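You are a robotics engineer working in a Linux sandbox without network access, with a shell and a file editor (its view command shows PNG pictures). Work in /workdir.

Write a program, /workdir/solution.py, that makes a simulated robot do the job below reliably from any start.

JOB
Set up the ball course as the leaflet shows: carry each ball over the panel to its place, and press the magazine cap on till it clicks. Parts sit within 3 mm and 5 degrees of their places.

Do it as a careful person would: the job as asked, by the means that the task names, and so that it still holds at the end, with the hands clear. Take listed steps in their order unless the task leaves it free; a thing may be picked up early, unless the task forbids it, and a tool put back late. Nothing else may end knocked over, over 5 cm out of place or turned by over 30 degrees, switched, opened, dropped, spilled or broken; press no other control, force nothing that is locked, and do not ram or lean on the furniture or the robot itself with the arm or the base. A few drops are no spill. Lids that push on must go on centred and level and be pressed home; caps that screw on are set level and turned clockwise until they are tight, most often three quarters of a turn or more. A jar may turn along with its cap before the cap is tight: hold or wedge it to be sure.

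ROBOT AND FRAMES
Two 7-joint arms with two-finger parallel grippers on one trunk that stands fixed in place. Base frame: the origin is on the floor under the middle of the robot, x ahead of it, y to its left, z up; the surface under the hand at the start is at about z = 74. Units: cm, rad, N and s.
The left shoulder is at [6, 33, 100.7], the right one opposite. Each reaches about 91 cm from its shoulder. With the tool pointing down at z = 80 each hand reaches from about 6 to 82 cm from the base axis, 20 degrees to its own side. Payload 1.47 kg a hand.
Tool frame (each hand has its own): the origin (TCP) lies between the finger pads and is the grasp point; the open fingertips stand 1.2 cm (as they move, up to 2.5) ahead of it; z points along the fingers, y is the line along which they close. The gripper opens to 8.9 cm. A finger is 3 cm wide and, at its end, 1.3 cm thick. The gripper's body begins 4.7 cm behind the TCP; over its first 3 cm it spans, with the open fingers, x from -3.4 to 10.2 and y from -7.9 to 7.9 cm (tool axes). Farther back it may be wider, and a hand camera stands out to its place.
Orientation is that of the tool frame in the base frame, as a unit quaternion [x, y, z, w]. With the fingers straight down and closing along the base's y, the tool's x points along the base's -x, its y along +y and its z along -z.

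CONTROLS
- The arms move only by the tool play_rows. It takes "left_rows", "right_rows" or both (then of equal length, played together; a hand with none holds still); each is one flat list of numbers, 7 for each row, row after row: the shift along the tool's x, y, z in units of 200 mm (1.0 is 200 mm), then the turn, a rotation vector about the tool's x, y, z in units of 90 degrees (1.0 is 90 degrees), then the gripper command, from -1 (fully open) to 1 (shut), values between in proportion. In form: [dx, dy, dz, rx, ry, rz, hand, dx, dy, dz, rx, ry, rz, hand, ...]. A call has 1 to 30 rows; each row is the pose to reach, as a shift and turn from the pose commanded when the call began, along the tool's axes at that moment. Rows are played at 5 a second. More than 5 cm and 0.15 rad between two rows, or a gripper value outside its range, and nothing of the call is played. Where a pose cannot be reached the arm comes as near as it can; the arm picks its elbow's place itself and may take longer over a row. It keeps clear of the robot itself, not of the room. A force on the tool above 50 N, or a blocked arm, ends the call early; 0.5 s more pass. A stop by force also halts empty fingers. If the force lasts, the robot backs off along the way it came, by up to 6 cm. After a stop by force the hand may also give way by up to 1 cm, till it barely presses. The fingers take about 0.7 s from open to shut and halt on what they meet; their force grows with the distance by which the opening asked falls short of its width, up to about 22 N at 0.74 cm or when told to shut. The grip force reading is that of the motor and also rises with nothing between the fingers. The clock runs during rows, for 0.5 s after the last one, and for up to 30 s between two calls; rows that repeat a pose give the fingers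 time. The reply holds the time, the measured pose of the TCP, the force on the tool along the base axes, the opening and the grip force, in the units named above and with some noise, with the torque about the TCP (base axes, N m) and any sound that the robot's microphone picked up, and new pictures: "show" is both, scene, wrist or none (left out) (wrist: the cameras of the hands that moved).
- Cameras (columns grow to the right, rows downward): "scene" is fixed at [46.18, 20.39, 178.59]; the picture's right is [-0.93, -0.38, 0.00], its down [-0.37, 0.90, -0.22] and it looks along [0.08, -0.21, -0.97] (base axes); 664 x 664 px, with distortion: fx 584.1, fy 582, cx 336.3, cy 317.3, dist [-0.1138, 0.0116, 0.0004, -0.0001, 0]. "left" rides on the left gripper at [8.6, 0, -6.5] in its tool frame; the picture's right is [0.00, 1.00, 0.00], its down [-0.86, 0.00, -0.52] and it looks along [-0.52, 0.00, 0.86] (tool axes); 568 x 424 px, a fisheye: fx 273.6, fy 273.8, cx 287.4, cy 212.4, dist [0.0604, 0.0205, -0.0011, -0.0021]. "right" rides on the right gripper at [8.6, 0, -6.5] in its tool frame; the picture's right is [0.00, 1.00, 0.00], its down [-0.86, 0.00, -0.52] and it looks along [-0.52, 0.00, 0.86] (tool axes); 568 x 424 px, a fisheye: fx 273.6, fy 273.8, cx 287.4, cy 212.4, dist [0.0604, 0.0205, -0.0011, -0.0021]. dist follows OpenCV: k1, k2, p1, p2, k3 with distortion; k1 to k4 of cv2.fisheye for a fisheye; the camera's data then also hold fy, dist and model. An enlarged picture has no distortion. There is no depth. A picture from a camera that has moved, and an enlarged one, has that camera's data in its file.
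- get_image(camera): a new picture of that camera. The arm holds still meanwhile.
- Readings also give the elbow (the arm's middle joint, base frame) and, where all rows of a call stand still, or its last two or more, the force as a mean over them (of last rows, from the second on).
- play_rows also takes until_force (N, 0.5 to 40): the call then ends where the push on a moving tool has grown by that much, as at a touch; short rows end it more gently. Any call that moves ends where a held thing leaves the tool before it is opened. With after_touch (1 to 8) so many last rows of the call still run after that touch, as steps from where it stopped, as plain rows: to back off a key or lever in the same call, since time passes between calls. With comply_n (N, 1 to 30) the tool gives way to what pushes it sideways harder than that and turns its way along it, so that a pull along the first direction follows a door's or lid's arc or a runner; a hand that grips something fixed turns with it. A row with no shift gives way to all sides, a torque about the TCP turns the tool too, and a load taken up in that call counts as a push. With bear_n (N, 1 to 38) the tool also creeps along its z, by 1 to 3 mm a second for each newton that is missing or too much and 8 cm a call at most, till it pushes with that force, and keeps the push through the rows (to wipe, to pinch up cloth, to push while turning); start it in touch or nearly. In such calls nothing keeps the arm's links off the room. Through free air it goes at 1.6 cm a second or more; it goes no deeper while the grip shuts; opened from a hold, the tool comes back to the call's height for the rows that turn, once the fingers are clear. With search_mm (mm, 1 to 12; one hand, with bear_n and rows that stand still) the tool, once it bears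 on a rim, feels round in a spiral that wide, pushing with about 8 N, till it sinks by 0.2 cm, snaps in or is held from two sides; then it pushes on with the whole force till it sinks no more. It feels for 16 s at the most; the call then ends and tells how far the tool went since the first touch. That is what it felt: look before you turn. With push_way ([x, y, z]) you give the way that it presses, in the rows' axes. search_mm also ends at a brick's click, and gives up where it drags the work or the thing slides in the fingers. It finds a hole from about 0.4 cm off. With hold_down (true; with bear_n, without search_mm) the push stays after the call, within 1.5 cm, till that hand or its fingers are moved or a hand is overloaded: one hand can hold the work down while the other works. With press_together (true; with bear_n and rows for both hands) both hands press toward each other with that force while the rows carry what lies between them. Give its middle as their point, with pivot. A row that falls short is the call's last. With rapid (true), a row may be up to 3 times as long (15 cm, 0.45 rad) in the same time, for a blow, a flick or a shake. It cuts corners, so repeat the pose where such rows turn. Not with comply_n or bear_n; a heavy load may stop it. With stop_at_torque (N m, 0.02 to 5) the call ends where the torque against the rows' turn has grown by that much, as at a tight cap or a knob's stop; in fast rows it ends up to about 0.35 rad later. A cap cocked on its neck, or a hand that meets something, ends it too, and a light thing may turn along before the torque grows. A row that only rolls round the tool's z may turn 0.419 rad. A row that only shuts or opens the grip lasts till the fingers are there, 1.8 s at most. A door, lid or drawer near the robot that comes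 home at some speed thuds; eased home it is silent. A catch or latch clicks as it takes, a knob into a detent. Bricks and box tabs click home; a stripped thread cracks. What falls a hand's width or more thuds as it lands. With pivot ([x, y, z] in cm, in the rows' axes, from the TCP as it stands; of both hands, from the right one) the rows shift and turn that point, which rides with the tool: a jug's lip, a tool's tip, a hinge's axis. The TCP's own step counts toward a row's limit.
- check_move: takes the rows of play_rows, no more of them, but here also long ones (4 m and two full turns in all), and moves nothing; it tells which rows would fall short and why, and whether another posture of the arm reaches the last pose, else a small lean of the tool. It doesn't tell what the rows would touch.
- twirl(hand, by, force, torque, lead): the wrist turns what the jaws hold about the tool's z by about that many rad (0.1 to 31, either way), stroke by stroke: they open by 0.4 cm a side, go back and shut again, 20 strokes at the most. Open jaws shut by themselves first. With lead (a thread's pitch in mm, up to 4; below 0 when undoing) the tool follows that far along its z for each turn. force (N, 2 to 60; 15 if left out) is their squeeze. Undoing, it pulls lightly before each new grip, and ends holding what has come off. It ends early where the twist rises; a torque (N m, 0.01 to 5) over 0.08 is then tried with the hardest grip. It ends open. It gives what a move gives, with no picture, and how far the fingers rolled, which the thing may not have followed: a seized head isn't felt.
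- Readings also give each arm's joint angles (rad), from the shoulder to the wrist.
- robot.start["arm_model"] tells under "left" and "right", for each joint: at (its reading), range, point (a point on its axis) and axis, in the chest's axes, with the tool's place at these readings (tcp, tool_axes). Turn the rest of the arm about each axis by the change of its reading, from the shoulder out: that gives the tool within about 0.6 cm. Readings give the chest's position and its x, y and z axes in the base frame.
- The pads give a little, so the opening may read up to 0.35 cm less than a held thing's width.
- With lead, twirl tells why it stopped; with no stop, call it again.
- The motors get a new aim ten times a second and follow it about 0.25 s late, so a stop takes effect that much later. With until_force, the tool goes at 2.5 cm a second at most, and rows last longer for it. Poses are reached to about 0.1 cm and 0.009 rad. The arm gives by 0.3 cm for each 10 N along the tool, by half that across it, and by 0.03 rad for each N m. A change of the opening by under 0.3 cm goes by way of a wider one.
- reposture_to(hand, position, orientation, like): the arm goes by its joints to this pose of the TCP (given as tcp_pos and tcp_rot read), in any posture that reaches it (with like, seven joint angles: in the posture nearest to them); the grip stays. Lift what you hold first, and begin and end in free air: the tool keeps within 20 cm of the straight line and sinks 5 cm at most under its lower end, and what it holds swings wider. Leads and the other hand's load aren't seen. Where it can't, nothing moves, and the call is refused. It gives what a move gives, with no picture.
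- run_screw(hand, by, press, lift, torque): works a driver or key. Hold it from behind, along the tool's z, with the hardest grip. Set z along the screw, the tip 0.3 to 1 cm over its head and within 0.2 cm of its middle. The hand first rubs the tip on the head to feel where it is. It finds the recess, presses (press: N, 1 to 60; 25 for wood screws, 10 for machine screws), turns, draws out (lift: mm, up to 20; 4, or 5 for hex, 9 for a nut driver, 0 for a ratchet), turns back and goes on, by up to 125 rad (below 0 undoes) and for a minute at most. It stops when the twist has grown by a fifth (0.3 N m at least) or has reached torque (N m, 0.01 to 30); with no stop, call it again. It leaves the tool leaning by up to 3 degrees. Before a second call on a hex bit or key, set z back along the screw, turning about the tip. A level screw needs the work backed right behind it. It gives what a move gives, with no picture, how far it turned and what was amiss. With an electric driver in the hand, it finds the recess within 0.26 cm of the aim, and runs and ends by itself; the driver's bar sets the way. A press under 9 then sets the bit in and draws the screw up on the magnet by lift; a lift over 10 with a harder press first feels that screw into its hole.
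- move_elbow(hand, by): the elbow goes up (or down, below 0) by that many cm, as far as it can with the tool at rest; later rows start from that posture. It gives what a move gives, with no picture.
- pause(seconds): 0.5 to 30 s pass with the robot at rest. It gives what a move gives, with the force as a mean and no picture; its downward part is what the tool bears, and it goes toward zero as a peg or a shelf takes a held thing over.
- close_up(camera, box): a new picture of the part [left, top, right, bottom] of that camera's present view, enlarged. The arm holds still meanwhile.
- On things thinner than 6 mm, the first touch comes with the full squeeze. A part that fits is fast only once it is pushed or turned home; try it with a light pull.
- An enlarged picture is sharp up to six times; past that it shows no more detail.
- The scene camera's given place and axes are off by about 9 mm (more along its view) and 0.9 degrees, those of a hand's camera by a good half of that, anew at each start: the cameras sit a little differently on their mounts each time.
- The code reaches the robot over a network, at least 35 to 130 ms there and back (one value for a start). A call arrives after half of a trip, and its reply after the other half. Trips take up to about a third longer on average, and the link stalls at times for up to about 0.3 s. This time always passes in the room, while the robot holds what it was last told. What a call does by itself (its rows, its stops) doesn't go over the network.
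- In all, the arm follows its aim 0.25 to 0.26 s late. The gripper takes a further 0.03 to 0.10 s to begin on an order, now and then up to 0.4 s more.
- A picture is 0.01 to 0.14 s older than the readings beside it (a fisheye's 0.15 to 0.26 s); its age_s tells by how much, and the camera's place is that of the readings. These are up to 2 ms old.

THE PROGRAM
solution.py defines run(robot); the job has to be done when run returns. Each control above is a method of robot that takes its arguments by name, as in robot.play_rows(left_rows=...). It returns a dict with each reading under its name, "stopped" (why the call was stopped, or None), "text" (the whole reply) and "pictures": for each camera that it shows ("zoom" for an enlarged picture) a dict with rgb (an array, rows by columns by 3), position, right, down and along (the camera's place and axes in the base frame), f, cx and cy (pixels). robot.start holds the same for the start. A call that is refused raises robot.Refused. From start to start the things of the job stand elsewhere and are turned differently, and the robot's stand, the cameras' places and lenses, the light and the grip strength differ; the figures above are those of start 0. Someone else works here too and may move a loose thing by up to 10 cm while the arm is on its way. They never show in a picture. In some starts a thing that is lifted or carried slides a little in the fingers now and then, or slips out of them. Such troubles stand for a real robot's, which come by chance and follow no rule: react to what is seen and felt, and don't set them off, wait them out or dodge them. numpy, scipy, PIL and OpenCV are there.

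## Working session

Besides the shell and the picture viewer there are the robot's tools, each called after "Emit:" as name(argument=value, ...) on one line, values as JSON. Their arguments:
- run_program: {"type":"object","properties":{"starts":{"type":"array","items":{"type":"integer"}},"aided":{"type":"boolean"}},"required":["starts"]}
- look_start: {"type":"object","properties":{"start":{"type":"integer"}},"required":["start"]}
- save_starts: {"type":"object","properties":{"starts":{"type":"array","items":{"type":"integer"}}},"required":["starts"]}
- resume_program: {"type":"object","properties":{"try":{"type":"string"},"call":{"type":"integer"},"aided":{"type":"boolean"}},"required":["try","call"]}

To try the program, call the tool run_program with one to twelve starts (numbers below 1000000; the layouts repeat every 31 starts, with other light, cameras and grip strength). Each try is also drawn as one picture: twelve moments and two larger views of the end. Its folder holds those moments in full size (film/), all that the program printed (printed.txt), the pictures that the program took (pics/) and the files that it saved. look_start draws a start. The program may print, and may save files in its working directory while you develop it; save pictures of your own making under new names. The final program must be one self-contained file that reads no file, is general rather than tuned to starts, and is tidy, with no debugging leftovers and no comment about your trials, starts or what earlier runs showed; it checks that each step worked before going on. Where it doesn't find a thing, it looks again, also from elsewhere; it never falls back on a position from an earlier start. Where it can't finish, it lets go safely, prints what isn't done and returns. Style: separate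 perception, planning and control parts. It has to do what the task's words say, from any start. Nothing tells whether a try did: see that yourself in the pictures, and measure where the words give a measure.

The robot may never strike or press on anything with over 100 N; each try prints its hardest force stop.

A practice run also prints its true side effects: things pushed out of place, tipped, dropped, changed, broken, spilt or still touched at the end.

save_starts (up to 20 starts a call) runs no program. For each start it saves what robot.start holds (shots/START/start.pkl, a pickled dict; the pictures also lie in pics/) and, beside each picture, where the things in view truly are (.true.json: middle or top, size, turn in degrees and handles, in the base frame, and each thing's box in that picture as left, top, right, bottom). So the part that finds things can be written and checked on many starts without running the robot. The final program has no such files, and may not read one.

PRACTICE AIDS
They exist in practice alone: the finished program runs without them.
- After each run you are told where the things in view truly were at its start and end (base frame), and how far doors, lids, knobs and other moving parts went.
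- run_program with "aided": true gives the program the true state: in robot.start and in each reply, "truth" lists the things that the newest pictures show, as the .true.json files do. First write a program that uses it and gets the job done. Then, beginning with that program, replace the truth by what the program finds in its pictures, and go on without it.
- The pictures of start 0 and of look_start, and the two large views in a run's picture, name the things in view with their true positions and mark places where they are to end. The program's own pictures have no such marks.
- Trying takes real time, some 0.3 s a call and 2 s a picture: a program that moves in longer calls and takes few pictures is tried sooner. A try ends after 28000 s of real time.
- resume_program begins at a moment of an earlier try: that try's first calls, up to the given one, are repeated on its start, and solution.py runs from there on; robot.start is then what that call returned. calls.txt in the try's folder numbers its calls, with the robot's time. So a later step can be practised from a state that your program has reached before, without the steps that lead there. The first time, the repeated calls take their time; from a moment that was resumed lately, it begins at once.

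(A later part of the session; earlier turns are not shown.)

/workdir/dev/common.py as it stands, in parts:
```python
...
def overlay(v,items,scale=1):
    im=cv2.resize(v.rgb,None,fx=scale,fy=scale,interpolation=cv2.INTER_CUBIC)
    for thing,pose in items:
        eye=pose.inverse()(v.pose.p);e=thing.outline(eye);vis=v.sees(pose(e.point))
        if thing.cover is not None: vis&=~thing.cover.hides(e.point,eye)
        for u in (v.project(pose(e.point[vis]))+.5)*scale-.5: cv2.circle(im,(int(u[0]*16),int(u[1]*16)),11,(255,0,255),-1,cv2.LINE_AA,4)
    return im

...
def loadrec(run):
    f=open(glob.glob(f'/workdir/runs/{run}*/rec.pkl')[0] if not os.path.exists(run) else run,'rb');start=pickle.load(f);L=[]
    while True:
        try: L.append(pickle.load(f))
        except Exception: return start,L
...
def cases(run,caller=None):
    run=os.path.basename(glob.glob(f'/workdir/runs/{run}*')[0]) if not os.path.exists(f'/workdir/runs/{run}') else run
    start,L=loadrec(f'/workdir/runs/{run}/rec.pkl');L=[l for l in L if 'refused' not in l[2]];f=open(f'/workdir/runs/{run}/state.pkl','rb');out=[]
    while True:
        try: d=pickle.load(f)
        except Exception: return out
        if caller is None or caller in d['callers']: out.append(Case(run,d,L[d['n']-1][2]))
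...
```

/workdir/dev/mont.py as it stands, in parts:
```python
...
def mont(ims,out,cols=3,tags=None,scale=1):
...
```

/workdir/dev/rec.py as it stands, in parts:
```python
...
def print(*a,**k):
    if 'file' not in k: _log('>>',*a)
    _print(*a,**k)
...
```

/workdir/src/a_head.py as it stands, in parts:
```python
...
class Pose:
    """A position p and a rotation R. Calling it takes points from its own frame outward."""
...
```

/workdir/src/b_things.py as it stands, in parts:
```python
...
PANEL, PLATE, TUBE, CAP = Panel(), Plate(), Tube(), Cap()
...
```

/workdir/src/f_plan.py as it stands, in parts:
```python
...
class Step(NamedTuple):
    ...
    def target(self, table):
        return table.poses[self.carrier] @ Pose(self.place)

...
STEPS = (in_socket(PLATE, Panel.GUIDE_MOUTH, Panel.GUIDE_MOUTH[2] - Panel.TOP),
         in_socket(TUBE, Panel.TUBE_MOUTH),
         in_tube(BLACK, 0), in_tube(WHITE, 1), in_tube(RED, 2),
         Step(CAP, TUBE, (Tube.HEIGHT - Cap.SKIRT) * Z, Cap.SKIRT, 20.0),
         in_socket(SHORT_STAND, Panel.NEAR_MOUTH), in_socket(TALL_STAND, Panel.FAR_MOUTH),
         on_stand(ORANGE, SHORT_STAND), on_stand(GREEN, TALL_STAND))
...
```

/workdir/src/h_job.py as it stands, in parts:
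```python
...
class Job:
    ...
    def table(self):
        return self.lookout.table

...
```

```bash
cd /workdir && cut -c1-190 runs/014_start93/dev.log | awk 'NR>14' | head -190
```

```text
 22  22    ex tube 9v 0.70 0.66 [1.8 1.5 0. ] [ 0.  0. -0.] at [66.18 31.17 74.  ] TERR [0.8 0.7 0. ] t0
 22  22    ex tube 9v 0.72 0.66 [-0.2 -0.1  0.5] [ 5.  2. -0.] at [66.16 31.16 74.05] TERR [0.7 0.3 0.5] t0
 22  22    ex tall stand 9v 0.10 0.05 [-21.6   0.9   0. ] [ 0. -0.  0.] at [ 67.35 -10.89  77.4 ] TERR [ 143.5 -451.9   34. ] t0
 22  22    ex tall stand 9v 0.82 0.89 [-0.1  8.1 -0. ] [ 0.  0. -0.] at [52.99 34.33 74.  ] TERR [-0.1  0.3 -0. ] t0
 22  22    ex tall stand 9v 0.86 0.85 [-0.3  2.5  0.3] [26.  3. -0.] at [52.96 34.58 74.03] TERR [-0.2  1.4  0.3] t0
 22  22    ex short stand 9v 0.14 0.15 [-3.  22.7 -0. ] [-0.  0. -0.] at [61.2  -8.71 77.4 ] TERR [  76.  -314.1   53. ] t77
 22  22    ex short stand 9v 0.13 0.43 [ 16.1 -10.4  -0. ] [0. 0. 0.] at [53.11 21.47 74.  ] TERR [ -4.9 -12.3  19. ] t77
 22  22    ex short stand 9v 0.22 0.64 [-3.6 18.2  0. ] [-0. -0. -0.] at [52.64 35.34 74.  ] TERR [ -9.6 126.4  19. ] t77
 22  22    ex short stand 9v 0.59 0.51 [ 1.8 -5.4 25.7] [19.  7. -0.] at [52.82 34.8  76.57] TERR [ -7.5 120.3  44.7] t77
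 22  22    ex short stand 9v 0.15 0.56 [-0.6 -3.4  0. ] [-0.  0. -0.] at [ 48.94 -65.82  74.  ] TERR [ -46.6 -885.2   19. ] t77
 22  22    ex short stand 9v 0.18 0.58 [0.9 5.6 8. ] [-84.  12.  -0.] at [ 49.03 -65.27  74.8 ] TERR [ -45.3 -876.8   26.9] t77
 22  22    ex short stand 9v 0.08 0.24 [ 6.5 25.3 -0. ] [0. 0. 0.] at [ 46.66 -62.96  74.  ] TERR [ -69.4 -856.6   19. ] t77
 22  22    ex short stand 9v 0.65 1.44 [ 1.9  1.1 -0. ] [ 0.  0. -2.] at [50.35 23.21 74.77] TERR [ 0.1 -0.7  0.4] t77
 22  22    ex short stand 9v 0.66 1.44 [-0.3  0.5 -1.3] [0. 3. 2.] at [50.32 23.26 74.64] TERR [-0.2 -0.2 -0.9] t77
 22  22    ex cap 9v 0.11 0.00 [ 1.4 -8.8 -0. ] [ 0. -0.  0.] at [66.32 30.28 85.4 ] TERR [-156.8   79.8  114. ] t0
 22  22    ex cap 9v 0.76 1.00 [ 0.8 -1.7 -0. ] [-0.  0. -0.] at [82.08 22.35 74.  ] TERR [ 0.8  0.5 -0. ] t0
 22  22    ex cap 9v 0.80 0.99 [-0.8 -0.7  0.4] [-82.  77.   0.] at [82.   22.27 74.04] TERR [0.7 0.5 0.3] t0
 22  22    ex black ball 9v 0.82 0.79 [-1.6  1.  -0. ] [-0.  0. -0.] at [ 47.34 -15.88  75.9 ] TERR [-0.6  0.2 -0. ] t0
 22  22    ex black ball 9v 0.83 0.79 [-0.1  0.  -0.4] [-0. -0. -0.] at [ 47.34 -15.88  75.86] TERR [-0.6  0.2 -0.4] t0
 22  22    ex white ball 9v 0.84 0.92 [-0.7  1.9  0. ] [ 0. -0.  0.] at [ 83.43 -13.79  75.9 ] TERR [0.3 0.1 0. ] t0
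 22  22    ex white ball 9v 0.86 0.93 [-0.5  0.3  1. ] [-0.  0.  0.] at [ 83.38 -13.76  76.  ] TERR [-0.2  0.4  1. ] t0
 22  22    ex red ball 9v 0.58 0.97 [-0.8  3.2 -0. ] [-0.  0. -0.] at [ 54.93 -17.17  75.9 ] TERR [ 0.3  0.3 -0. ] t0
 22  22    ex red ball 9v 0.58 0.96 [-0.3 -0.3 -1.2] [ 0. -0.  0.] at [ 54.9  -17.19  75.78] TERR [-0.   0.1 -1.2] t0
 22  22    ex orange ball 9v 0.02 0.00 [-31.1  29.9  -0. ] [-0.  0. -0.] at [55.08 24.8  76.63] TERR [ 70.8 290.    7.3] t0
 22  22    ex orange ball 9v 0.90 0.77 [ 1.7 -4.3 -0. ] [-0. -0.  0.] at [ 60.68 -44.41  75.9 ] TERR [-0.2 -1.1 -0. ] t0
 22  22    ex orange ball 9v 0.91 0.78 [ 0.2 -0.9 -2. ] [-0.  0.  0.] at [ 60.7 -44.5  75.7] TERR [-0. -2. -2.] t0
 22  22    ex green ball 9v 0.12 0.00 [ 8.9 -6.7 -0. ] [-0. -0. -0.] at [53.88 33.66 86.19] TERR [ 58.8 378.6 102.9] t0
 22  22    ex green ball 9v 0.77 0.99 [-1.  -2.8 -0. ] [ 0. -0. -0.] at [47.91 -4.26 75.9 ] TERR [-0.9 -0.6 -0. ] t0
 22  22    ex green ball 9v 0.71 0.99 [-0.3 -0.1 -1.8] [-0.  0. -0.] at [47.88 -4.27 75.72] TERR [-1.2 -0.7 -1.8] t0
 22  22 PLAN hurdle plate right 0.6 gap 2.00 [47.  8. 83. 91. 10.  0.] [65.  0. 85.  0. 10. -0.]
 24  55    ex hurdle plate 1v 0.83 0.81 [ 0.4 -1.1 -0. ] [ 0. -0. -2.] at [47.48  8.3  74.8 ] TERR [-0.2 -1.   0.5] t0
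 24  55    ex black ball 1v 0.60 0.00 [ 0.2 -1.9 -0. ] [-0.  0. -0.] at [ 47.36 -16.07  75.9 ] TERR [-0.4 -1.7 -0. ] t0
 24  55    ex short stand 1v 0.54 1.55 [ 0.3 -0.1 -0. ] [ 0. -0. -5.] at [50.38 23.2  74.77] TERR [ 0.4 -1.   0.4] t77
 24  55    ex green ball 1v 0.56 0.81 [ 0.7  1.3 -0. ] [-0.  0. -0.] at [47.98 -4.13 75.9 ] TERR [-0.2  0.7 -0. ] t0
 26  57    ex hurdle plate 1vz 0.93 0.59 [-0.3  0.5 -0.2] [ 9. -0.  1.] at [47.45  8.35 74.78] TERR [-0.5 -0.9  0.3] t0
 31  70   watch [ 60.  22.  92. -75.  71.   0.]
 34  73    ex hurdle plate 2vz 0.82 0.32 [-1.1 -1.3 -0.2] [-15.   9.   3.] at [65.47  0.03 83.59] TERR [-1.  -0.9 -0.6] t0
 34  73    ex hurdle plate 2vz 0.82 0.32 [-1.1 -1.3 -0.2] [-15.   9.   3.] at [65.47  0.03 83.59] TERR [-1.  -0.9 -0.6] t0
 34  73   grip [-1.37  0.13  7.84] [-1.1  1.3 -0. ] [-14.  -9.  -5.] open 0.64
 37  81    call play_rows None stopped in row 21 (right hand): the force on the tool changed by as much as was asked; the
 39  81    ex hurdle plate 2vz 0.82 0.25 [-0.  -0.2  0.2] [-3. -0. -2.] at [65.4  -0.04 80.39] TERR [-0.7 -0.2 -0.7] t4
 39  81    ex hurdle plate 2vz 0.82 0.25 [-0.  -0.2  0.2] [-3. -0. -2.] at [65.4  -0.04 80.39] TERR [-0.7 -0.2 -0.7] t4
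 39  81   grip [-1.37  0.15  7.82] [ 0.   0.2 -0.2] [-3.  0.  1.] open 0.64
 39  81   over [-1.  -0.6 33.9] F [-0.1 -1.3 -1.8]
 42  84    ex hurdle plate 2vz 0.83 0.27 [-0.3  0.4  0.1] [3. 1. 1.] at [65.19  0.03 82.87] TERR [-1.3 -0.6  0.2] t3
 42  84    ex hurdle plate 2vz 0.83 0.27 [-0.3  0.4  0.1] [3. 1. 1.] at [65.19  0.03 82.87] TERR [-1.3 -0.6  0.2] t3
 42  84   grip [-1.4   0.11  7.81] [-0.3 -0.4 -0.1] [ 3. -1. -0.] open 0.64
 46  95   over [-0.6 -0.6  3.7] F [-3.6 -0.6 -0.2]
 47  97    call play_rows None stopped in row 7 (right hand): the force on the tool changed by as much as was asked; the 
 49  97    ex hurdle plate 2vz 0.88 0.44 [ 0.1 -0.3 -0.2] [-4.  1. -3.] at [65.45 -0.05 76.98] TERR [-1.3 -0.4 -0.7] t1
 49  97    ex hurdle plate 2vz 0.88 0.44 [ 0.1 -0.3 -0.2] [-4.  1. -3.] at [65.45 -0.05 76.98] TERR [-1.3 -0.4 -0.7] t1
 49  97   grip [-1.4   0.14  7.83] [0.  0.3 0.2] [-4. -1.  2.] open 0.64
 53 102    ex hurdle plate 2vz 0.88 0.42 [ 0.2 -0.1 -0.2] [-14.  -6.   4.] at [65.47 -0.06 76.96] TERR [-1.4 -0.9  0.1] t0
 53 102 PLAN tube left 0.0 gap 2.00 [66. 31. 85. -0. -0.  0.] [ 66.  12.  89. -20.   0.  -0.]
 56 111    ex tube 1v 0.81 1.10 [-0.7 -0.7  0. ] [-0.  0.  0.] at [66.12 31.1  74.  ] TERR [ 0.2 -0.   0. ] t0
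 56 111    ex short stand 1v 0.68 1.02 [-0.6  0.3 -0. ] [ 0. -0. -7.] at [50.29 23.24 74.77] TERR [-0.6 -0.6  0.4] t77
 56 111    ex tall stand 1v 0.92 1.14 [-0.1 -0.1 -0. ] [-0.  0.  0.] at [52.98 34.32 74.  ] TERR [-0.2  0.2 -0. ] t0
 58 112    ex tube 1vz 0.78 1.27 [-0.6 -0.8  0.7] [-5.  6.  0.] at [66.05 31.01 74.07] TERR [-0.1 -0.6  0.7] t0
 62 123   watch [ 60. -11.  92.  75.  71.   0.]
 65 125    ex tube 2vz 0.54 0.75 [ 0.3 -0.8 -0.1] [-4. -2.  0.] at [65.68 11.44 82.4 ] TERR [-0.4 -0.1  1. ] t1
 65 125    ex tube 2vz 0.54 0.75 [ 0.3 -0.8 -0.1] [-4. -2.  0.] at [65.68 11.44 82.4 ] TERR [-0.4 -0.1  1. ] t1
 65 125   grip [ 0.17  0.07 11.2 ] [0.6 0.7 0.1] [-3.  3.  0.] open 4.70
 68 131   over [ 1.2 -0.2  4.3] F [-0.5 -1.1  0.2]
 69 134    call play_rows None stopped in row 8 (left hand): the force on the tool changed by as much as was asked; the c
 71 134    ex tube 2vz 0.58 0.59 [-0.9  0.2  0.3] [ 4. 13.  0.] at [65.54 11.48 77.72] TERR [ 0.1 -0.5  1.2] t1
 71 134    ex tube 2vz 0.45 0.62 [ 0.6 -0.4 -0.9] [-3. -6. -0.] at [65.69 11.42 77.6 ] TERR [ 0.4 -0.6 -0. ] t1
 71 134   grip [ 0.08  0.08 11.17] [-0.9  0.1 -0.3] [ -0. -14.   0.] open 4.70
 75 138    ex tube 2vz 0.36 0.90 [-0.6 -2.3 -0.5] [-10. -11.   0.] at [65.48 11.25 77.67] TERR [-0.2 -2.2  0.7] t0
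 75 138 PLAN black ball left 1.2 gap 2.00 [ 47. -16.  77. -50.  -0.   0.] [ 65.  11.  93. -30.   0.  -0.]
 78 145    ex black ball 1v 0.81 0.73 [ 0.3  0.4 -0. ] [-0.  0.  0.] at [ 47.38 -15.84  75.9 ] TERR [-0.2  0.6 -0. ] t0
 78 145    ex red ball 1v 0.67 0.92 [-0.1  0.3 -0. ] [-0. -0.  0.] at [ 54.91 -17.13  75.9 ] TERR [ 0.1  0.7 -0. ] t0
 78 145    ex green ball 1v 0.73 1.00 [ 1.   1.6 -0. ] [-0. -0. -0.] at [48.   -4.11 75.9 ] TERR [ 0.   0.9 -0. ] t0
 80 148    ex black ball 1vz 1.00 1.00 [-0.5  0.3 -0.3] [0. 0. 0.] at [ 47.33 -15.81  75.87] TERR [-0.7  0.9 -0.3] t0
 85 158    ex black ball 1vz 0.89 0.88 [ 0.3 -0.7  0.5] [-0.  0.  0.] at [65.62 11.04 94.67] TERR [-0.8 -0.6  0.7] t0
 85 158    ex black ball 1vz 0.89 0.88 [ 0.3 -0.7  0.5] [-0.  0.  0.] at [65.62 11.04 94.67] TERR [-0.8 -0.6  0.7] t0
 85 158   grip [0.06 0.04 1.38] [ 0.6  0.4 -0.5] [-0. -0. -0.] open 3.76
 87 161   over [-0.4  0.4  9.6] F [ 0.7 -0.2  0.3]
 88 163   over [-0.5  1.9  1.1] F [-0.5  0.1 -1. ]
 89 164    call play_rows thud 
 92 168   peek black {'black': 0.72, 'grey': 0.28, 'beige': 0.09}
 92 168 PLAN white ball right 3.6 gap 1.26 [ 83. -14.  77.  10.  32.   0.] [65. 11. 93. 50. 25. -0.]
 95 176    ex white ball 1v 1.00 0.85 [ 0.   0.2 -0. ] [-0. -0. -0.] at [ 83.44 -13.77  75.9 ] TERR [0.4 0.3 0. ] t0
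 97 178    ex white ball 1vz 1.00 0.44 [-0.5  0.3  0.2] [ 0. -0.  0.] at [ 83.38 -13.74  75.92] TERR [-0.2  0.6  0.2] t0
102 188    ex white ball 1vz 0.92 0.17 [-0.  -0.2 -0.5] [-0.  0. -0.] at [65.47 11.45 94.35] TERR [-0.3 -0.5 -0.5] t7
102 188    ex white ball 1vz 0.92 0.17 [-0.  -0.2 -0.4] [-0. -0.  0.] at [65.47 11.45 94.35] TERR [-0.3 -0.5 -0.5] t7
102 188   grip [0.05 0.01 1.46] [-0.3  0.1  0.3] [-0. -0. -0.] open 3.78
104 191   over [0.  0.3 9.7] F [-0.6  0.6 -0.9]
105 193   over [-0.4 -0.5  0.5] F [ 0.1 -0.8  0.7]
109 199   peek white {'white': 1.0}
109 199 PLAN red ball left 2.9 gap 0.82 [ 55. -17.  77.  10.  12.   0.] [ 65.  11.  93. -30.   0.  -0.]
112 207    ex red ball 1v 0.83 1.00 [-0.   0.1 -0. ] [-0.  0. -0.] at [ 54.92 -17.16  75.9 ] TERR [ 0.2  0.4 -0. ] t0
112 207    ex green ball 1v 0.71 0.98 [ 1.8  0.4 -0. ] [-0. -0.  0.] at [48.08 -4.22 75.9 ] TERR [ 0.8 -0.2 -0. ] t0
114 209    ex red ball 1vz 0.98 1.00 [-0.6 -0.7  0. ] [-0. -0. -0.] at [ 54.87 -17.23  75.9 ] TERR [-0.3 -0.3  0. ] t0
119 220    ex red ball 1vz 0.84 1.00 [ 0.1 -0.7  0.5] [0. 0. 0.] at [65.49 11.37 94.16] TERR [-0.1 -0.3  0.6] t12
119 220    ex red ball 1vz 0.84 1.00 [ 0.1 -0.7  0.5] [ 0. -0. -0.] at [65.49 11.37 94.16] TERR [-0.1 -0.3  0.6] t12
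119 220   grip [0.05 0.05 1.57] [ 0.4  0.5 -0.5] [ 0. -0. -0.] open 3.77
120 222   over [ 0.4 -0.2  9.9] F [ 0.4 -0.5  0.2]
121 224   over [-0.5 -0.8  0.5] F [-0.3  0.2  0.4]
125 229   peek red {'red': 0.98}
125 229 PLAN cap left 1.8 gap 1.80 [ 82.  22.  77. -10.  24.  -0.] [ 65.  11.  92. -20.  24.  -0.]
127 232    ex cap 1v 0.97 1.00 [-1.7 -0.6 -0. ] [0. 0. 0.] at [81.91 22.29 74.  ] TERR [-0.9 -0.1 -0. ] t0
129 235    ex cap 1vz 0.74 1.00 [0.  0.  0.6] [-1.  4. -0.] at [81.91 22.29 74.06] TERR [-0.9 -0.1  0.6] t0
133 243   watch [54. -9. 94. 60. 71.  0.]
136 246    ex cap 2vz 0.74 0.54 [-0.1 -0.8  0.1] [18. -1. -0.] at [65.48 11.26 92.51] TERR [-0.1 -0.6  0.1] t0
136 246    ex cap 2vz 0.75 0.54 [-0.1 -0.8  0.1] [17. -0. -0.] at [65.48 11.26 92.51] TERR [-0.1 -0.6  0.1] t0
136 246   grip [-0.97  0.08  2.8 ] [ 0.2  0.8 -0. ] [16. -5.  7.] open 5.43
139 250   over [-0.4 -0.1 11.5] F [-0.2 -0.3  0.9]
140 254    call play_rows snap 
142 254    ex cap 2vz 0.73 0.54 [-0.5  0.8  0.1] [33. 52.  0.] at [65.69 11.52 89.08] TERR [-0.8 -0.   0.8] t1
142 254    ex cap 2vz 0.72 0.53 [-0.5  0.8  0.1] [33. 52. -1.] at [65.69 11.52 89.08] TERR [-0.8 -0.1  0.8] t1
142 254   grip [-1.03  0.02  2.76] [-0.6 -0.6 -0.4] [ 13. -60.   5.] open 5.43
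144 259 >> Setback: the arm fell short of a pose.
163 283    ex hurdle plate 9v 0.73 0.81 [0.8 0.4 0. ] [ 1.  0. -2.] at [65.56 -0.02 76.96] TERR [-0.5 -0.5  0.1] t0
163 283    ex tube 9v 0.21 0.10 [0.3 1.7 0. ] [-0. -0.  0.] at [65.51 11.42 77.67] TERR [ 0.1 -0.5  0.7] t0
163 283    ex ball rack 9v 0.72 0.95 [ 0.3 -0.2 -0. ] [0. 0. 1.] at [ 61.46 -28.53  74.  ]
163 283    ex parts rack 9v 0.61 0.59 [ 0.1 -0.1 -0. ] [-0.  0.  0.] at [47.34 15.39 74.  ]
163 283    ex tube 9v 0.21 0.10 [0.2 1.7 0. ] [-0. -0.  0.] at [65.51 11.42 77.67] TERR [ 0.1 -0.5  0.7] t0
163 283    ex tube 9v 0.21 0.09 [ 0.4 -0.7  0. ] [-7. -6.  0.] at [65.55 11.35 77.67] TERR [ 0.1 -0.8  0.7] t0
163 283    ex tube 9v 0.21 0.12 [ 0.2 -0.2  0. ] [-0. -0.  0.] at [65.52 11.5  77.6 ] TERR [ 0.2 -0.  -0. ] t0
163 283    ex tube 9v 0.21 0.10 [ 0.2 -1.6  0.7] [-13.  -5.  -0.] at [65.55 11.33 77.67] TERR [ 0.2 -0.9  0.7] t0
163 283    ex tube 9v 0.11 0.06 [19.9  8.2  0. ] [-0. -0.  0.] at [65.49 11.84 77.  ] TERR [-0.1  3.4 -6. ] t0
163 283    ex tube 9v 0.05 0.17 [ 19.1 -14.9   0. ] [-0.  0.  0.] at [94.41 -8.47 74.  ] TERR [ 289.1 -199.7  -36. ] t0
163 283    ex tube 9v 0.07 0.22 [  2.9 -19.7   0. ] [-0. -0.  0.] at [70.29  9.04 77.  ] TERR [ 47.9 -24.6  -6. ] t0
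163 283    ex tube 9v 0.07 0.08 [11.5 12.4 -0. ] [-0. -0. -0.] at [93.65  6.76 74.  ] TERR [281.5 -47.4 -36. ] t0
163 283    ex tall stand 9v 0.83 0.82 [0.1 0.1 0. ] [ 0. -0. -0.] at [53.   34.34 74.  ] TERR [-0.   0.4  0. ] t0
163 283    ex tall stand 9v 0.90 0.76 [0.3 2.2 0.9] [26. -2.  0.] at [53.02 34.56 74.09] TERR [0.1 1.2 0.9] t0
163 283    ex short stand 9v 0.64 1.49 [-0.1  0.4 -0. ] [ 0.  0. -3.] at [50.34 23.25 74.77] TERR [-0.1 -0.4  0.4] t77
163 283    ex short stand 9v 0.66 1.48 [-0.2  0.5 -0.6] [ 1.  5. -2.] at [50.32 23.3  74.7 ] TERR [-0.2 -0.  -0.4] t77
163 283    ex cap 9v 0.22 0.45 [-3.8 -2.9 -0. ] [-0. -0.  0.] at [ 68.62 -24.27  74.5 ] TERR [  31.2 -357.7 -145. ] t0
163 283    ex cap 9v 0.30 0.41 [ 2.7 -0.9 -5.5] [ 154. -137.    3.] at [ 68.89 -24.36  73.95] TERR [  32.7 -360.  -150.7] t0
163 283    ex cap 9v 0.16 0.38 [ 1.2 12.8 -0. ] [ 0. -0. -0.] at [ 68.63 -30.7   74.5 ] TERR [  31.3 -422.  -145. ] t0
163 283    ex cap 9v 0.42 0.45 [  4.2 -12.1 -10.7] [ 113. -179.  -34.] at [ 69.05 -31.91  73.43] TERR [  33.9 -435.1 -155.9] t0
163 283    ex cap 9v 0.16 0.38 [ 1.2 12.8 -0. ] [ 0. -0. -0.] at [ 68.63 -30.7   74.5 ] TERR [  31.3 -422.  -145. ] t0
163 283    ex cap 9v 0.42 0.45 [  4.2 -12.1 -10.7] [ 113. -179.  -34.] at [ 69.05 -31.91  73.43] TERR [  33.9 -435.1 -155.9] t0
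163 283    ex cap 9v 0.00 0.16 [20.8 20.8  0. ] [ 0. -0. -0.] at [ 78.58 -64.9   74.  ] TERR [ 130.8 -764.  -150. ] t0
163 283    ex orange ball 9v 0.80 0.84 [ 0.1 -0.2 -0. ] [0. 0. 0.] at [ 60.68 -44.43  75.9 ] TERR [-0.2 -1.3 -0. ] t0
163 283    ex orange ball 9v 0.85 0.85 [ 0.6 -1.1 -2.3] [ 0.  0. -0.] at [ 60.74 -44.54  75.67] TERR [ 0.4 -2.4 -2.3] t0
163 283    ex green ball 9v 0.75 0.99 [ 0.2  0.6 -0. ] [-0.  0. -0.] at [47.93 -4.2  75.9 ] TERR [-0.7  0.  -0. ] t0
163 283    ex green ball 9v 0.72 0.99 [-0.2 -0.1 -1.3] [-0.  0. -0.] at [47.9  -4.21 75.76] TERR [-1.  -0.1 -1.4] t0
163 283 CLEAR white ball [65.5  30.02 75.89]
163 283 PLAN white ball left 1.6 gap 0.88 [ 65.  11.  85. -10.  25.   0.] [65. 30. 77. -0. -0.  0.]
165 316    ex white ball 1v 0.00 -0.02 [-3.9  0.   0. ] [0. 0. 0.] at [65.1  11.28 83.37] TERR [-11.   -1.2   1.7] t62
165 316    ex white ball 1v 0.31 0.45 [ 3.1  1.5 -0. ] [ 0.  0. -0.] at [71.29  8.92 78.9 ] TERR [ 58.9 -25.8  -6. ] t4
165 316    ex white ball 1v 0.21 0.36 [29.1 17.7 -0. ] [0. 0. 0.] at [68.9   7.05 78.9 ] TERR [ 35.  -44.5  -6. ] t4
165 316    ex white ball 1v 0.00 -0.13 [-24.2  24.2   0. ] [0. 0. 0.] at [48.06 -5.3  75.9 ] TERR [  0.6 -11.    0. ] t0
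165 316    ex white ball 1v 0.00 -0.08 [24.2 24.2  0. ] [0. 0. 0.] at [58.9  0.7 75.9] TERR [109.  49.   0.] t0
165 316 >> Setback: the white ball is no longer where it was.
184 341    ex hurdle plate 9v 0.75 0.75 [0.9 0.  0. ] [ 0.  0. -1.] at [65.57 -0.06 76.96] TERR [-0.4 -0.9  0.1] t0
184 341    ex ball rack 9v 0.68 0.95 [ 0.   0.2 -0. ] [0. 0. 0.] at [ 61.46 -28.51  74.  ]
184 341    ex parts rack 9v 0.60 0.62 [-0.  -0.3 -0. ] [-0.  0.  0.] at [47.34 15.37 74.  ]
184 341    ex tube 9v 0.08 0.11 [14.2 -1.4  0. ] [-0. -0. -0.] at [66.93 11.38 77.6 ] TERR [ 9.3 -0.2 -3. ] t6
184 341    ex tube 9v 0.05 0.17 [ 19.3 -16.    0. ] [-0.  0.  0.] at [94.43 -8.58 74.  ] TERR [ 284.3 -199.8  -39. ] t6
184 341    ex tube 9v 0.16 0.04 [-8.  19.3 -0. ] [-0.  0. -0.] at [ 92.2  -17.06  74.  ] TERR [ 262.  -284.6  -39. ] t6
184 341    ex tube 9v 0.19 0.03 [ 1.7  0.6 -5.5] [ 6. 70. -1.] at [ 92.37 -17.    73.45] TERR [ 267.9 -284.3  -44.7] t6
184 341    ex tube 9v 0.07 0.08 [10.5 13.2 -0. ] [-0. -0.  0.] at [93.56  6.84 74.  ] TERR [275.6 -45.6 -39. ] t6
184 341    ex tube 9v 0.08 0.23 [-11.7 -19.6   0. ] [-0. -0.  0.] at [70.34  9.06 77.  ] TERR [ 43.4 -23.4  -9. ] t6
184 341    ex tall stand 9v 0.83 0.88 [-0.1 -0.1  0. ] [ 0. -0. -0.] at [52.99 34.33 74.  ] TERR [-0.1  0.3  0. ] t0
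184 341    ex tall stand 9v 0.90 0.84 [0.2 2.5 0.5] [26. -2.  0.] at [53.01 34.58 74.05] TERR [-0.   1.3  0.5] t0
184 341    ex short stand 9v 0.66 1.48 [-0.  -0.1 -0. ] [ 0.  0. -1.] at [50.33 23.24 74.77] TERR [-0.1 -0.5  0.4] t77
184 341    ex short stand 9v 0.69 1.47 [-0.2  0.3 -0.7] [0. 4. 1.] at [50.31 23.27 74.7 ] TERR [-0.3 -0.2 -0.4] t77
184 341    ex cap 9v 0.48 0.47 [-0.  -2.9 -0. ] [ 0. -0.  0.] at [ 69.05 -32.2   73.43] TERR [  21.8 -436.  -157.9] t6
184 341    ex cap 9v 0.46 0.35 [-0.6 -0.2  5.2] [462. -89.  73.] at [ 68.98 -32.22  73.94] TERR [  20.7 -440.1 -154.3] t6
184 341    ex cap 9v 0.23 0.46 [ 1.1 -3.  -0. ] [-0. -0. -0.] at [ 68.62 -24.28  74.5 ] TERR [  19.2 -355.8 -147. ] t6
184 341    ex cap 9v 0.57 0.37 [  3.    1.3 -11.3] [396. -61. -14.] at [ 68.92 -24.16  73.36] TERR [  21.6 -358.  -159.1] t6
184 341    ex cap 9v 0.17 0.39 [ 1.1 12.2 -0. ] [ 0. -0. -0.] at [ 68.62 -30.77  74.5 ] TERR [  19.2 -420.7 -147. ] t6
184 341    ex cap 9v 0.37 0.44 [ 3.8 -8.3 -6.8] [ 148. -211.  -36.] at [ 69.   -31.6   73.82] TERR [  21.1 -430.3 -154.1] t6
184 341    ex cap 9v 0.17 0.39 [ 1.1 12.2 -0. ] [ 0. -0. -0.] at [ 68.62 -30.77  74.5 ] TERR [  19.2 -420.7 -147. ] t6
184 341    ex cap 9v 0.37 0.44 [ 3.8 -8.3 -6.8] [ 148. -211.  -36.] at [ 69.   -31.6   73.82] TERR [  21.1 -430.3 -154.1] t6
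184 341    ex cap 9v 0.17 0.41 [-3.4  1.8 -0. ] [-0.  0. -0.] at [ 54.17 -24.3   74.5 ] TERR [-125.3 -356.  -147. ] t6
184 341    ex cap 9v 0.20 0.40 [ 4.  -0.9 -1.5] [  20. -399.   31.] at [ 54.57 -24.4   74.35] TERR [-124.8 -357.2 -149.2] t6
184 341    ex black ball 9v 0.52 0.01 [-2. -3.  0.] [-0.  0.  0.] at [65.29 10.95 79.57] TERR [-1.1 -5.5  0.7] t5
184 341    ex black ball 9v 0.49 0.02 [-0.   0.   0.5] [0. 0. 0.] at [65.29 10.96 79.61] TERR [-1.1 -5.4  1.1] t5
184 341    ex black ball 9v 0.00 -0.06 [13.2 24.2  0. ] [0. 0. 0.] at [ 76.32 -66.56  75.9 ] TERR [ 156.2 -222.6    0. ] t0
184 341    ex black ball 9v 0.10 0.22 [ 1.1 -1.4  0. ] [ 0. -0.  0.] at [32.61 -0.62 75.9 ] TERR [-153.9   35.8    0. ] t0
184 341    ex black ball 9v 0.02 0.05 [ 20.8 -14.3   0. ] [ 0. -0. -0.] at [ 68.58 -70.42  75.9 ] TERR [  78.8 -261.2    0. ] t0
184 341    ex black ball 9v 0.05 0.21 [24.9 26.7 -0. ] [ 0. -0. -0.] at [ 70.5  -66.31  75.9 ] TERR [  98.  -220.1   -0. ] t0
184 341    ex white ball 9v 0.63 -0.06 [ 6.4  1.6 -0. ] [-0. -0. -0.] at [66.13 11.43 83.37] TERR [0.3 0.3 1.7] t62
184 341    ex white ball 9v 0.62 -0.06 [ 0.   0.  -0.1] [ 0. -0. -0.] at [66.13 11.44 83.35] TERR [0.3 0.4 1.5] t62
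184 341    ex white ball 9v 0.72 -0.59 [22.3 26.6  0. ] [0. 0. 0.] at [92.23 -1.32 75.9 ] TERR [ 268.3 -128.2  -36. ] t5
184 341    ex white ball 9v 0.63 -0.62 [-3.4  2.   7.1] [-0.  0. -0.] at [91.89 -1.13 76.61] TERR [ 257.9 -125.3  -65.9] t62
184 341    ex white ball 9v 0.17 0.15 [-14.3 -19.9  -0. ] [0. 0. 0.] at [113.08  40.53  75.9 ] TERR [469.8 291.3 -73. ] t62
184 341    ex white ball 9v 0.15 0.15 [-1.  -0.1  0.9] [ 0.  0. -0.] at [112.98  40.52  75.99] TERR [468.8 291.2 -72.1] t62
184 341    ex white ball 9v 0.22 0.17 [ 3.  13.1  0. ] [-0.  0.  0.] at [114.8  -25.17  75.9 ] TERR [541.  191.3   0. ] t0
184 341    ex white ball 9v 0.21 0.19 [-1.7  1.9  1.9] [0. 0. 0.] at [114.63 -24.99  76.09] TERR [539.3 193.1   1.9] t0
184 341    ex white ball 9v 0.18 0.14 [  4.7 -13.5  -0. ] [-0. -0. -0.] at [114.98  32.67  75.9 ] TERR [488.8 212.7 -73. ] t62
184 341    ex white ball 9v 0.19 0.15 [ 1.4  0.3 -1.8] [-0.  0. -0.] at [115.12  32.69  75.72] TERR [490.2 212.9 -74.8] t62
184 341    ex red ball 9v 0.07 0.00 [19.9 23.   0. ] [0. 0. 0.] at [67.47 13.6  87.17] TERR [ 9.7 23.   1.7] t24
184 341    ex red ball 9v 0.00 0.16 [0. 0. 0.] [0. 0. 0.] at [111.     7.02  75.9 ] TERR [449.  -43.8 -73. ] t62
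184 341    ex orange ball 9v 0.74 0.80 [-0.  0. -0.] [0. 0. 0.] at [ 60.68 -44.43  75.9 ] TERR [-0.2 -1.3 -0. ] t0
184 341    ex orange ball 9v 0.78 0.80 [ 0.3 -0.7 -1.5] [0. 0. 0.] at [ 60.71 -44.5   75.75] TERR [ 0.1 -2.  -1.5] t0
```

View /workdir/runs/014_start93/film.png

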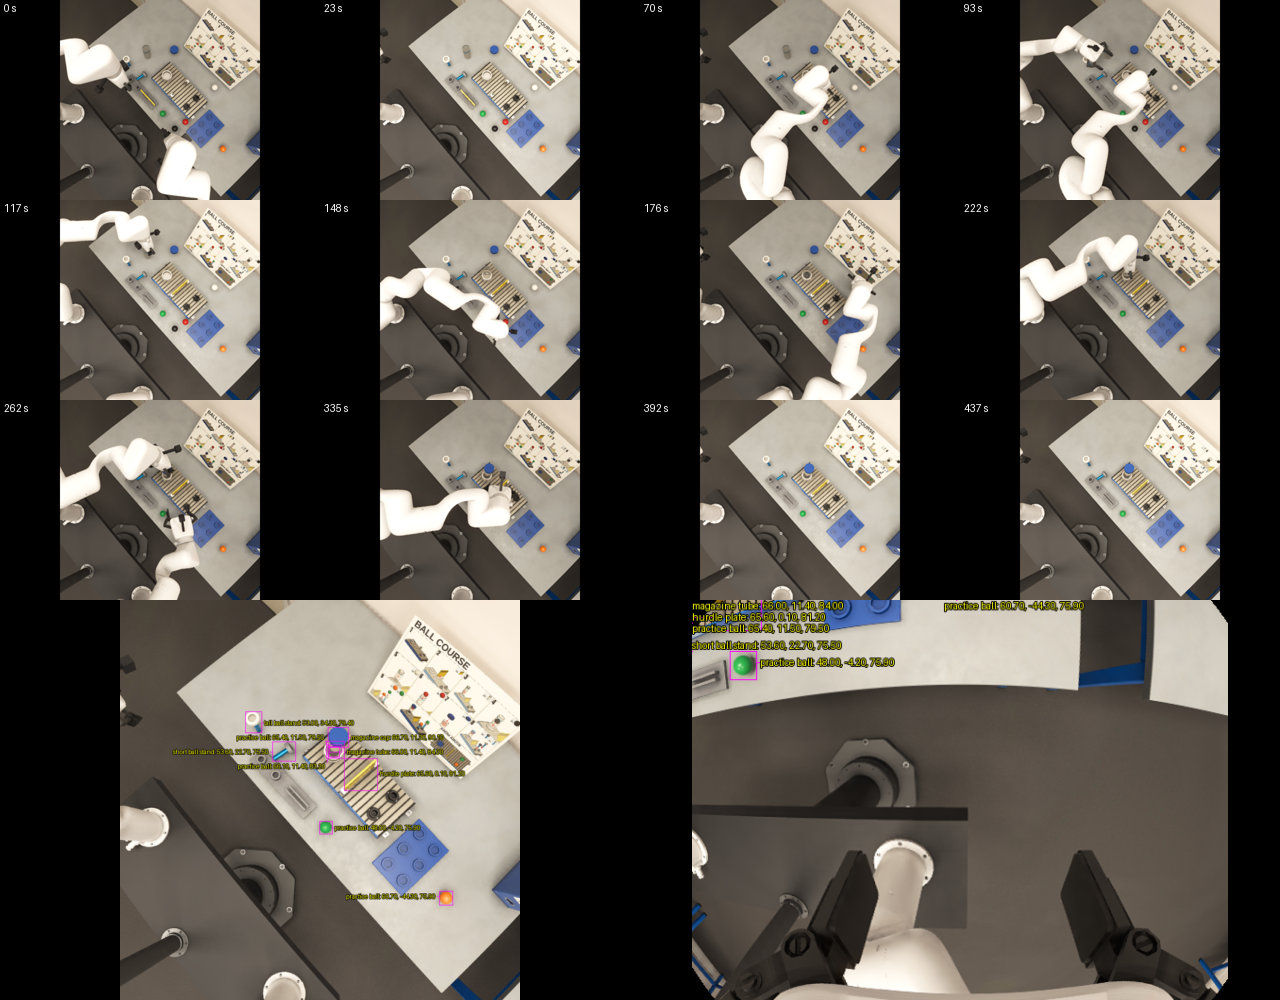

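```bash
cd /workdir/dev && python3 - <<'E'
from common import *
s,L=loadrec('014_start93')
for i in range(138,147):
    n,k,r=L[i];print(i+1,n,r.get('left_tcp_pos'),r.get('left_ft_force'),r.get('left_opening'),r.get('stopped'),{a:b for a,b in k.items() if 'rows' not in a}, len(k.get('left_rows',[]))//7, np.round(k.get('left_rows',[0]*7)[-7:],3))
print(L[139][2]['text'])
ims=[]
for c in cases('014_start93'):
    if c.n in (64,65,70,71,74,75,135,136,141):
        th=TUBE if c.n<100 else CAP
        pose=c.table.poses.get(th) or (Pose(*c.d['tools'][c.side][0])@c.grip if c.grip else STEPS[1].target(c.table))
        im=overlay(c.view,[(th,pose)],1);ims.append(im)
mont(ims,'/workdir/v/a.png',3,None,.7)
E
```

```text
139 play_rows [65.2, 11.54, 93.16] [-0.2, -0.3, 0.9] 5.43 None {} 2 [-0. -0.  0.  0.  0.  0.  1.]
140 play_rows [65.46, 11.68, 92.01] [-2.1, 1.7, 14.8] 5.43 None {'until_force': 20.0} 16 [-0.05 -0.    0.1   0.    0.    0.    1.  ]
141 close_up None None None None {'camera': 'left', 'box': [191, 192, 387, 388]} 0 [0 0 0 0 0 0 0]
142 close_up None None None None {'camera': 'right', 'box': [240, 58, 336, 154]} 0 [0 0 0 0 0 0 0]
143 play_rows [65.5, 11.66, 92.02] [0.1, 0.8, -0.3] 7.02 None {} 2 [ 0.    0.    0.    0.    0.    0.   -0.57]
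144 play_rows [65.3, 11.66, 97.84] [0.5, 0.6, -0.1] 7.02 None {} 8 [ 0.15  0.01 -0.32 -0.   -0.    0.   -0.57]
145 play_rows [65.3, 11.65, 97.83] [-1.2, -1.0, 0.2] 8.56 None {} 2 [ 0.    0.    0.    0.    0.    0.   -0.92]
146 play_rows [65.22, 11.61, 100.79] [0.1, 0.1, 0.6] 8.56 None {} 2 [ 0.06  0.   -0.14  0.    0.    0.   -0.92]
147 play_rows [30.15, 45.79, 110.31] [1.2, 0.1, -0.5] 8.56 None {'rapid': True} 10 [-1.82 -1.01 -1.38  0.08 -0.16 -0.21 -0.92]
clock: 254.7
left_tcp_pos: [65.46, 11.68, 92.01]
left_tcp_rot: [0.961, -0.164, 0.219, 0.046]
left_ft_force: [-2.1, 1.7, 14.8]
left_torque: [0.19, 0.04, -0.06]
left_opening: 5.43
left_gripper_force: 28.0
left_joint angles: [-2.042, -0.464, 2.316, 1.902, 0.67, 0.536, -0.45]
left_elbow: [17.0, 20.09, 125.31]
right_tcp_pos: [53.88, -8.82, 93.93]
right_tcp_rot: [0.705, 0.408, 0.502, -0.29]
right_ft_force: [-0.5, 0.0, 0.1]
right_torque: [-0.03, -0.02, 0.0]
right_opening: 8.87
right_gripper_force: 0.0
right_joint angles: [0.356, 0.054, -0.124, 2.416, 1.988, 0.855, -2.492]
right_elbow: [12.6, -31.29, 129.61]
left joints allow a turn about the tool's z of: [2.967, -3.84]
chest position: [-0.04, -0.0, 100.69]
chest axes: [[1.0, 0.0, 0.0004], [0.0, 1.0, 0.0], [-0.0004, 0.0, 1.0]]
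heard: snap
```

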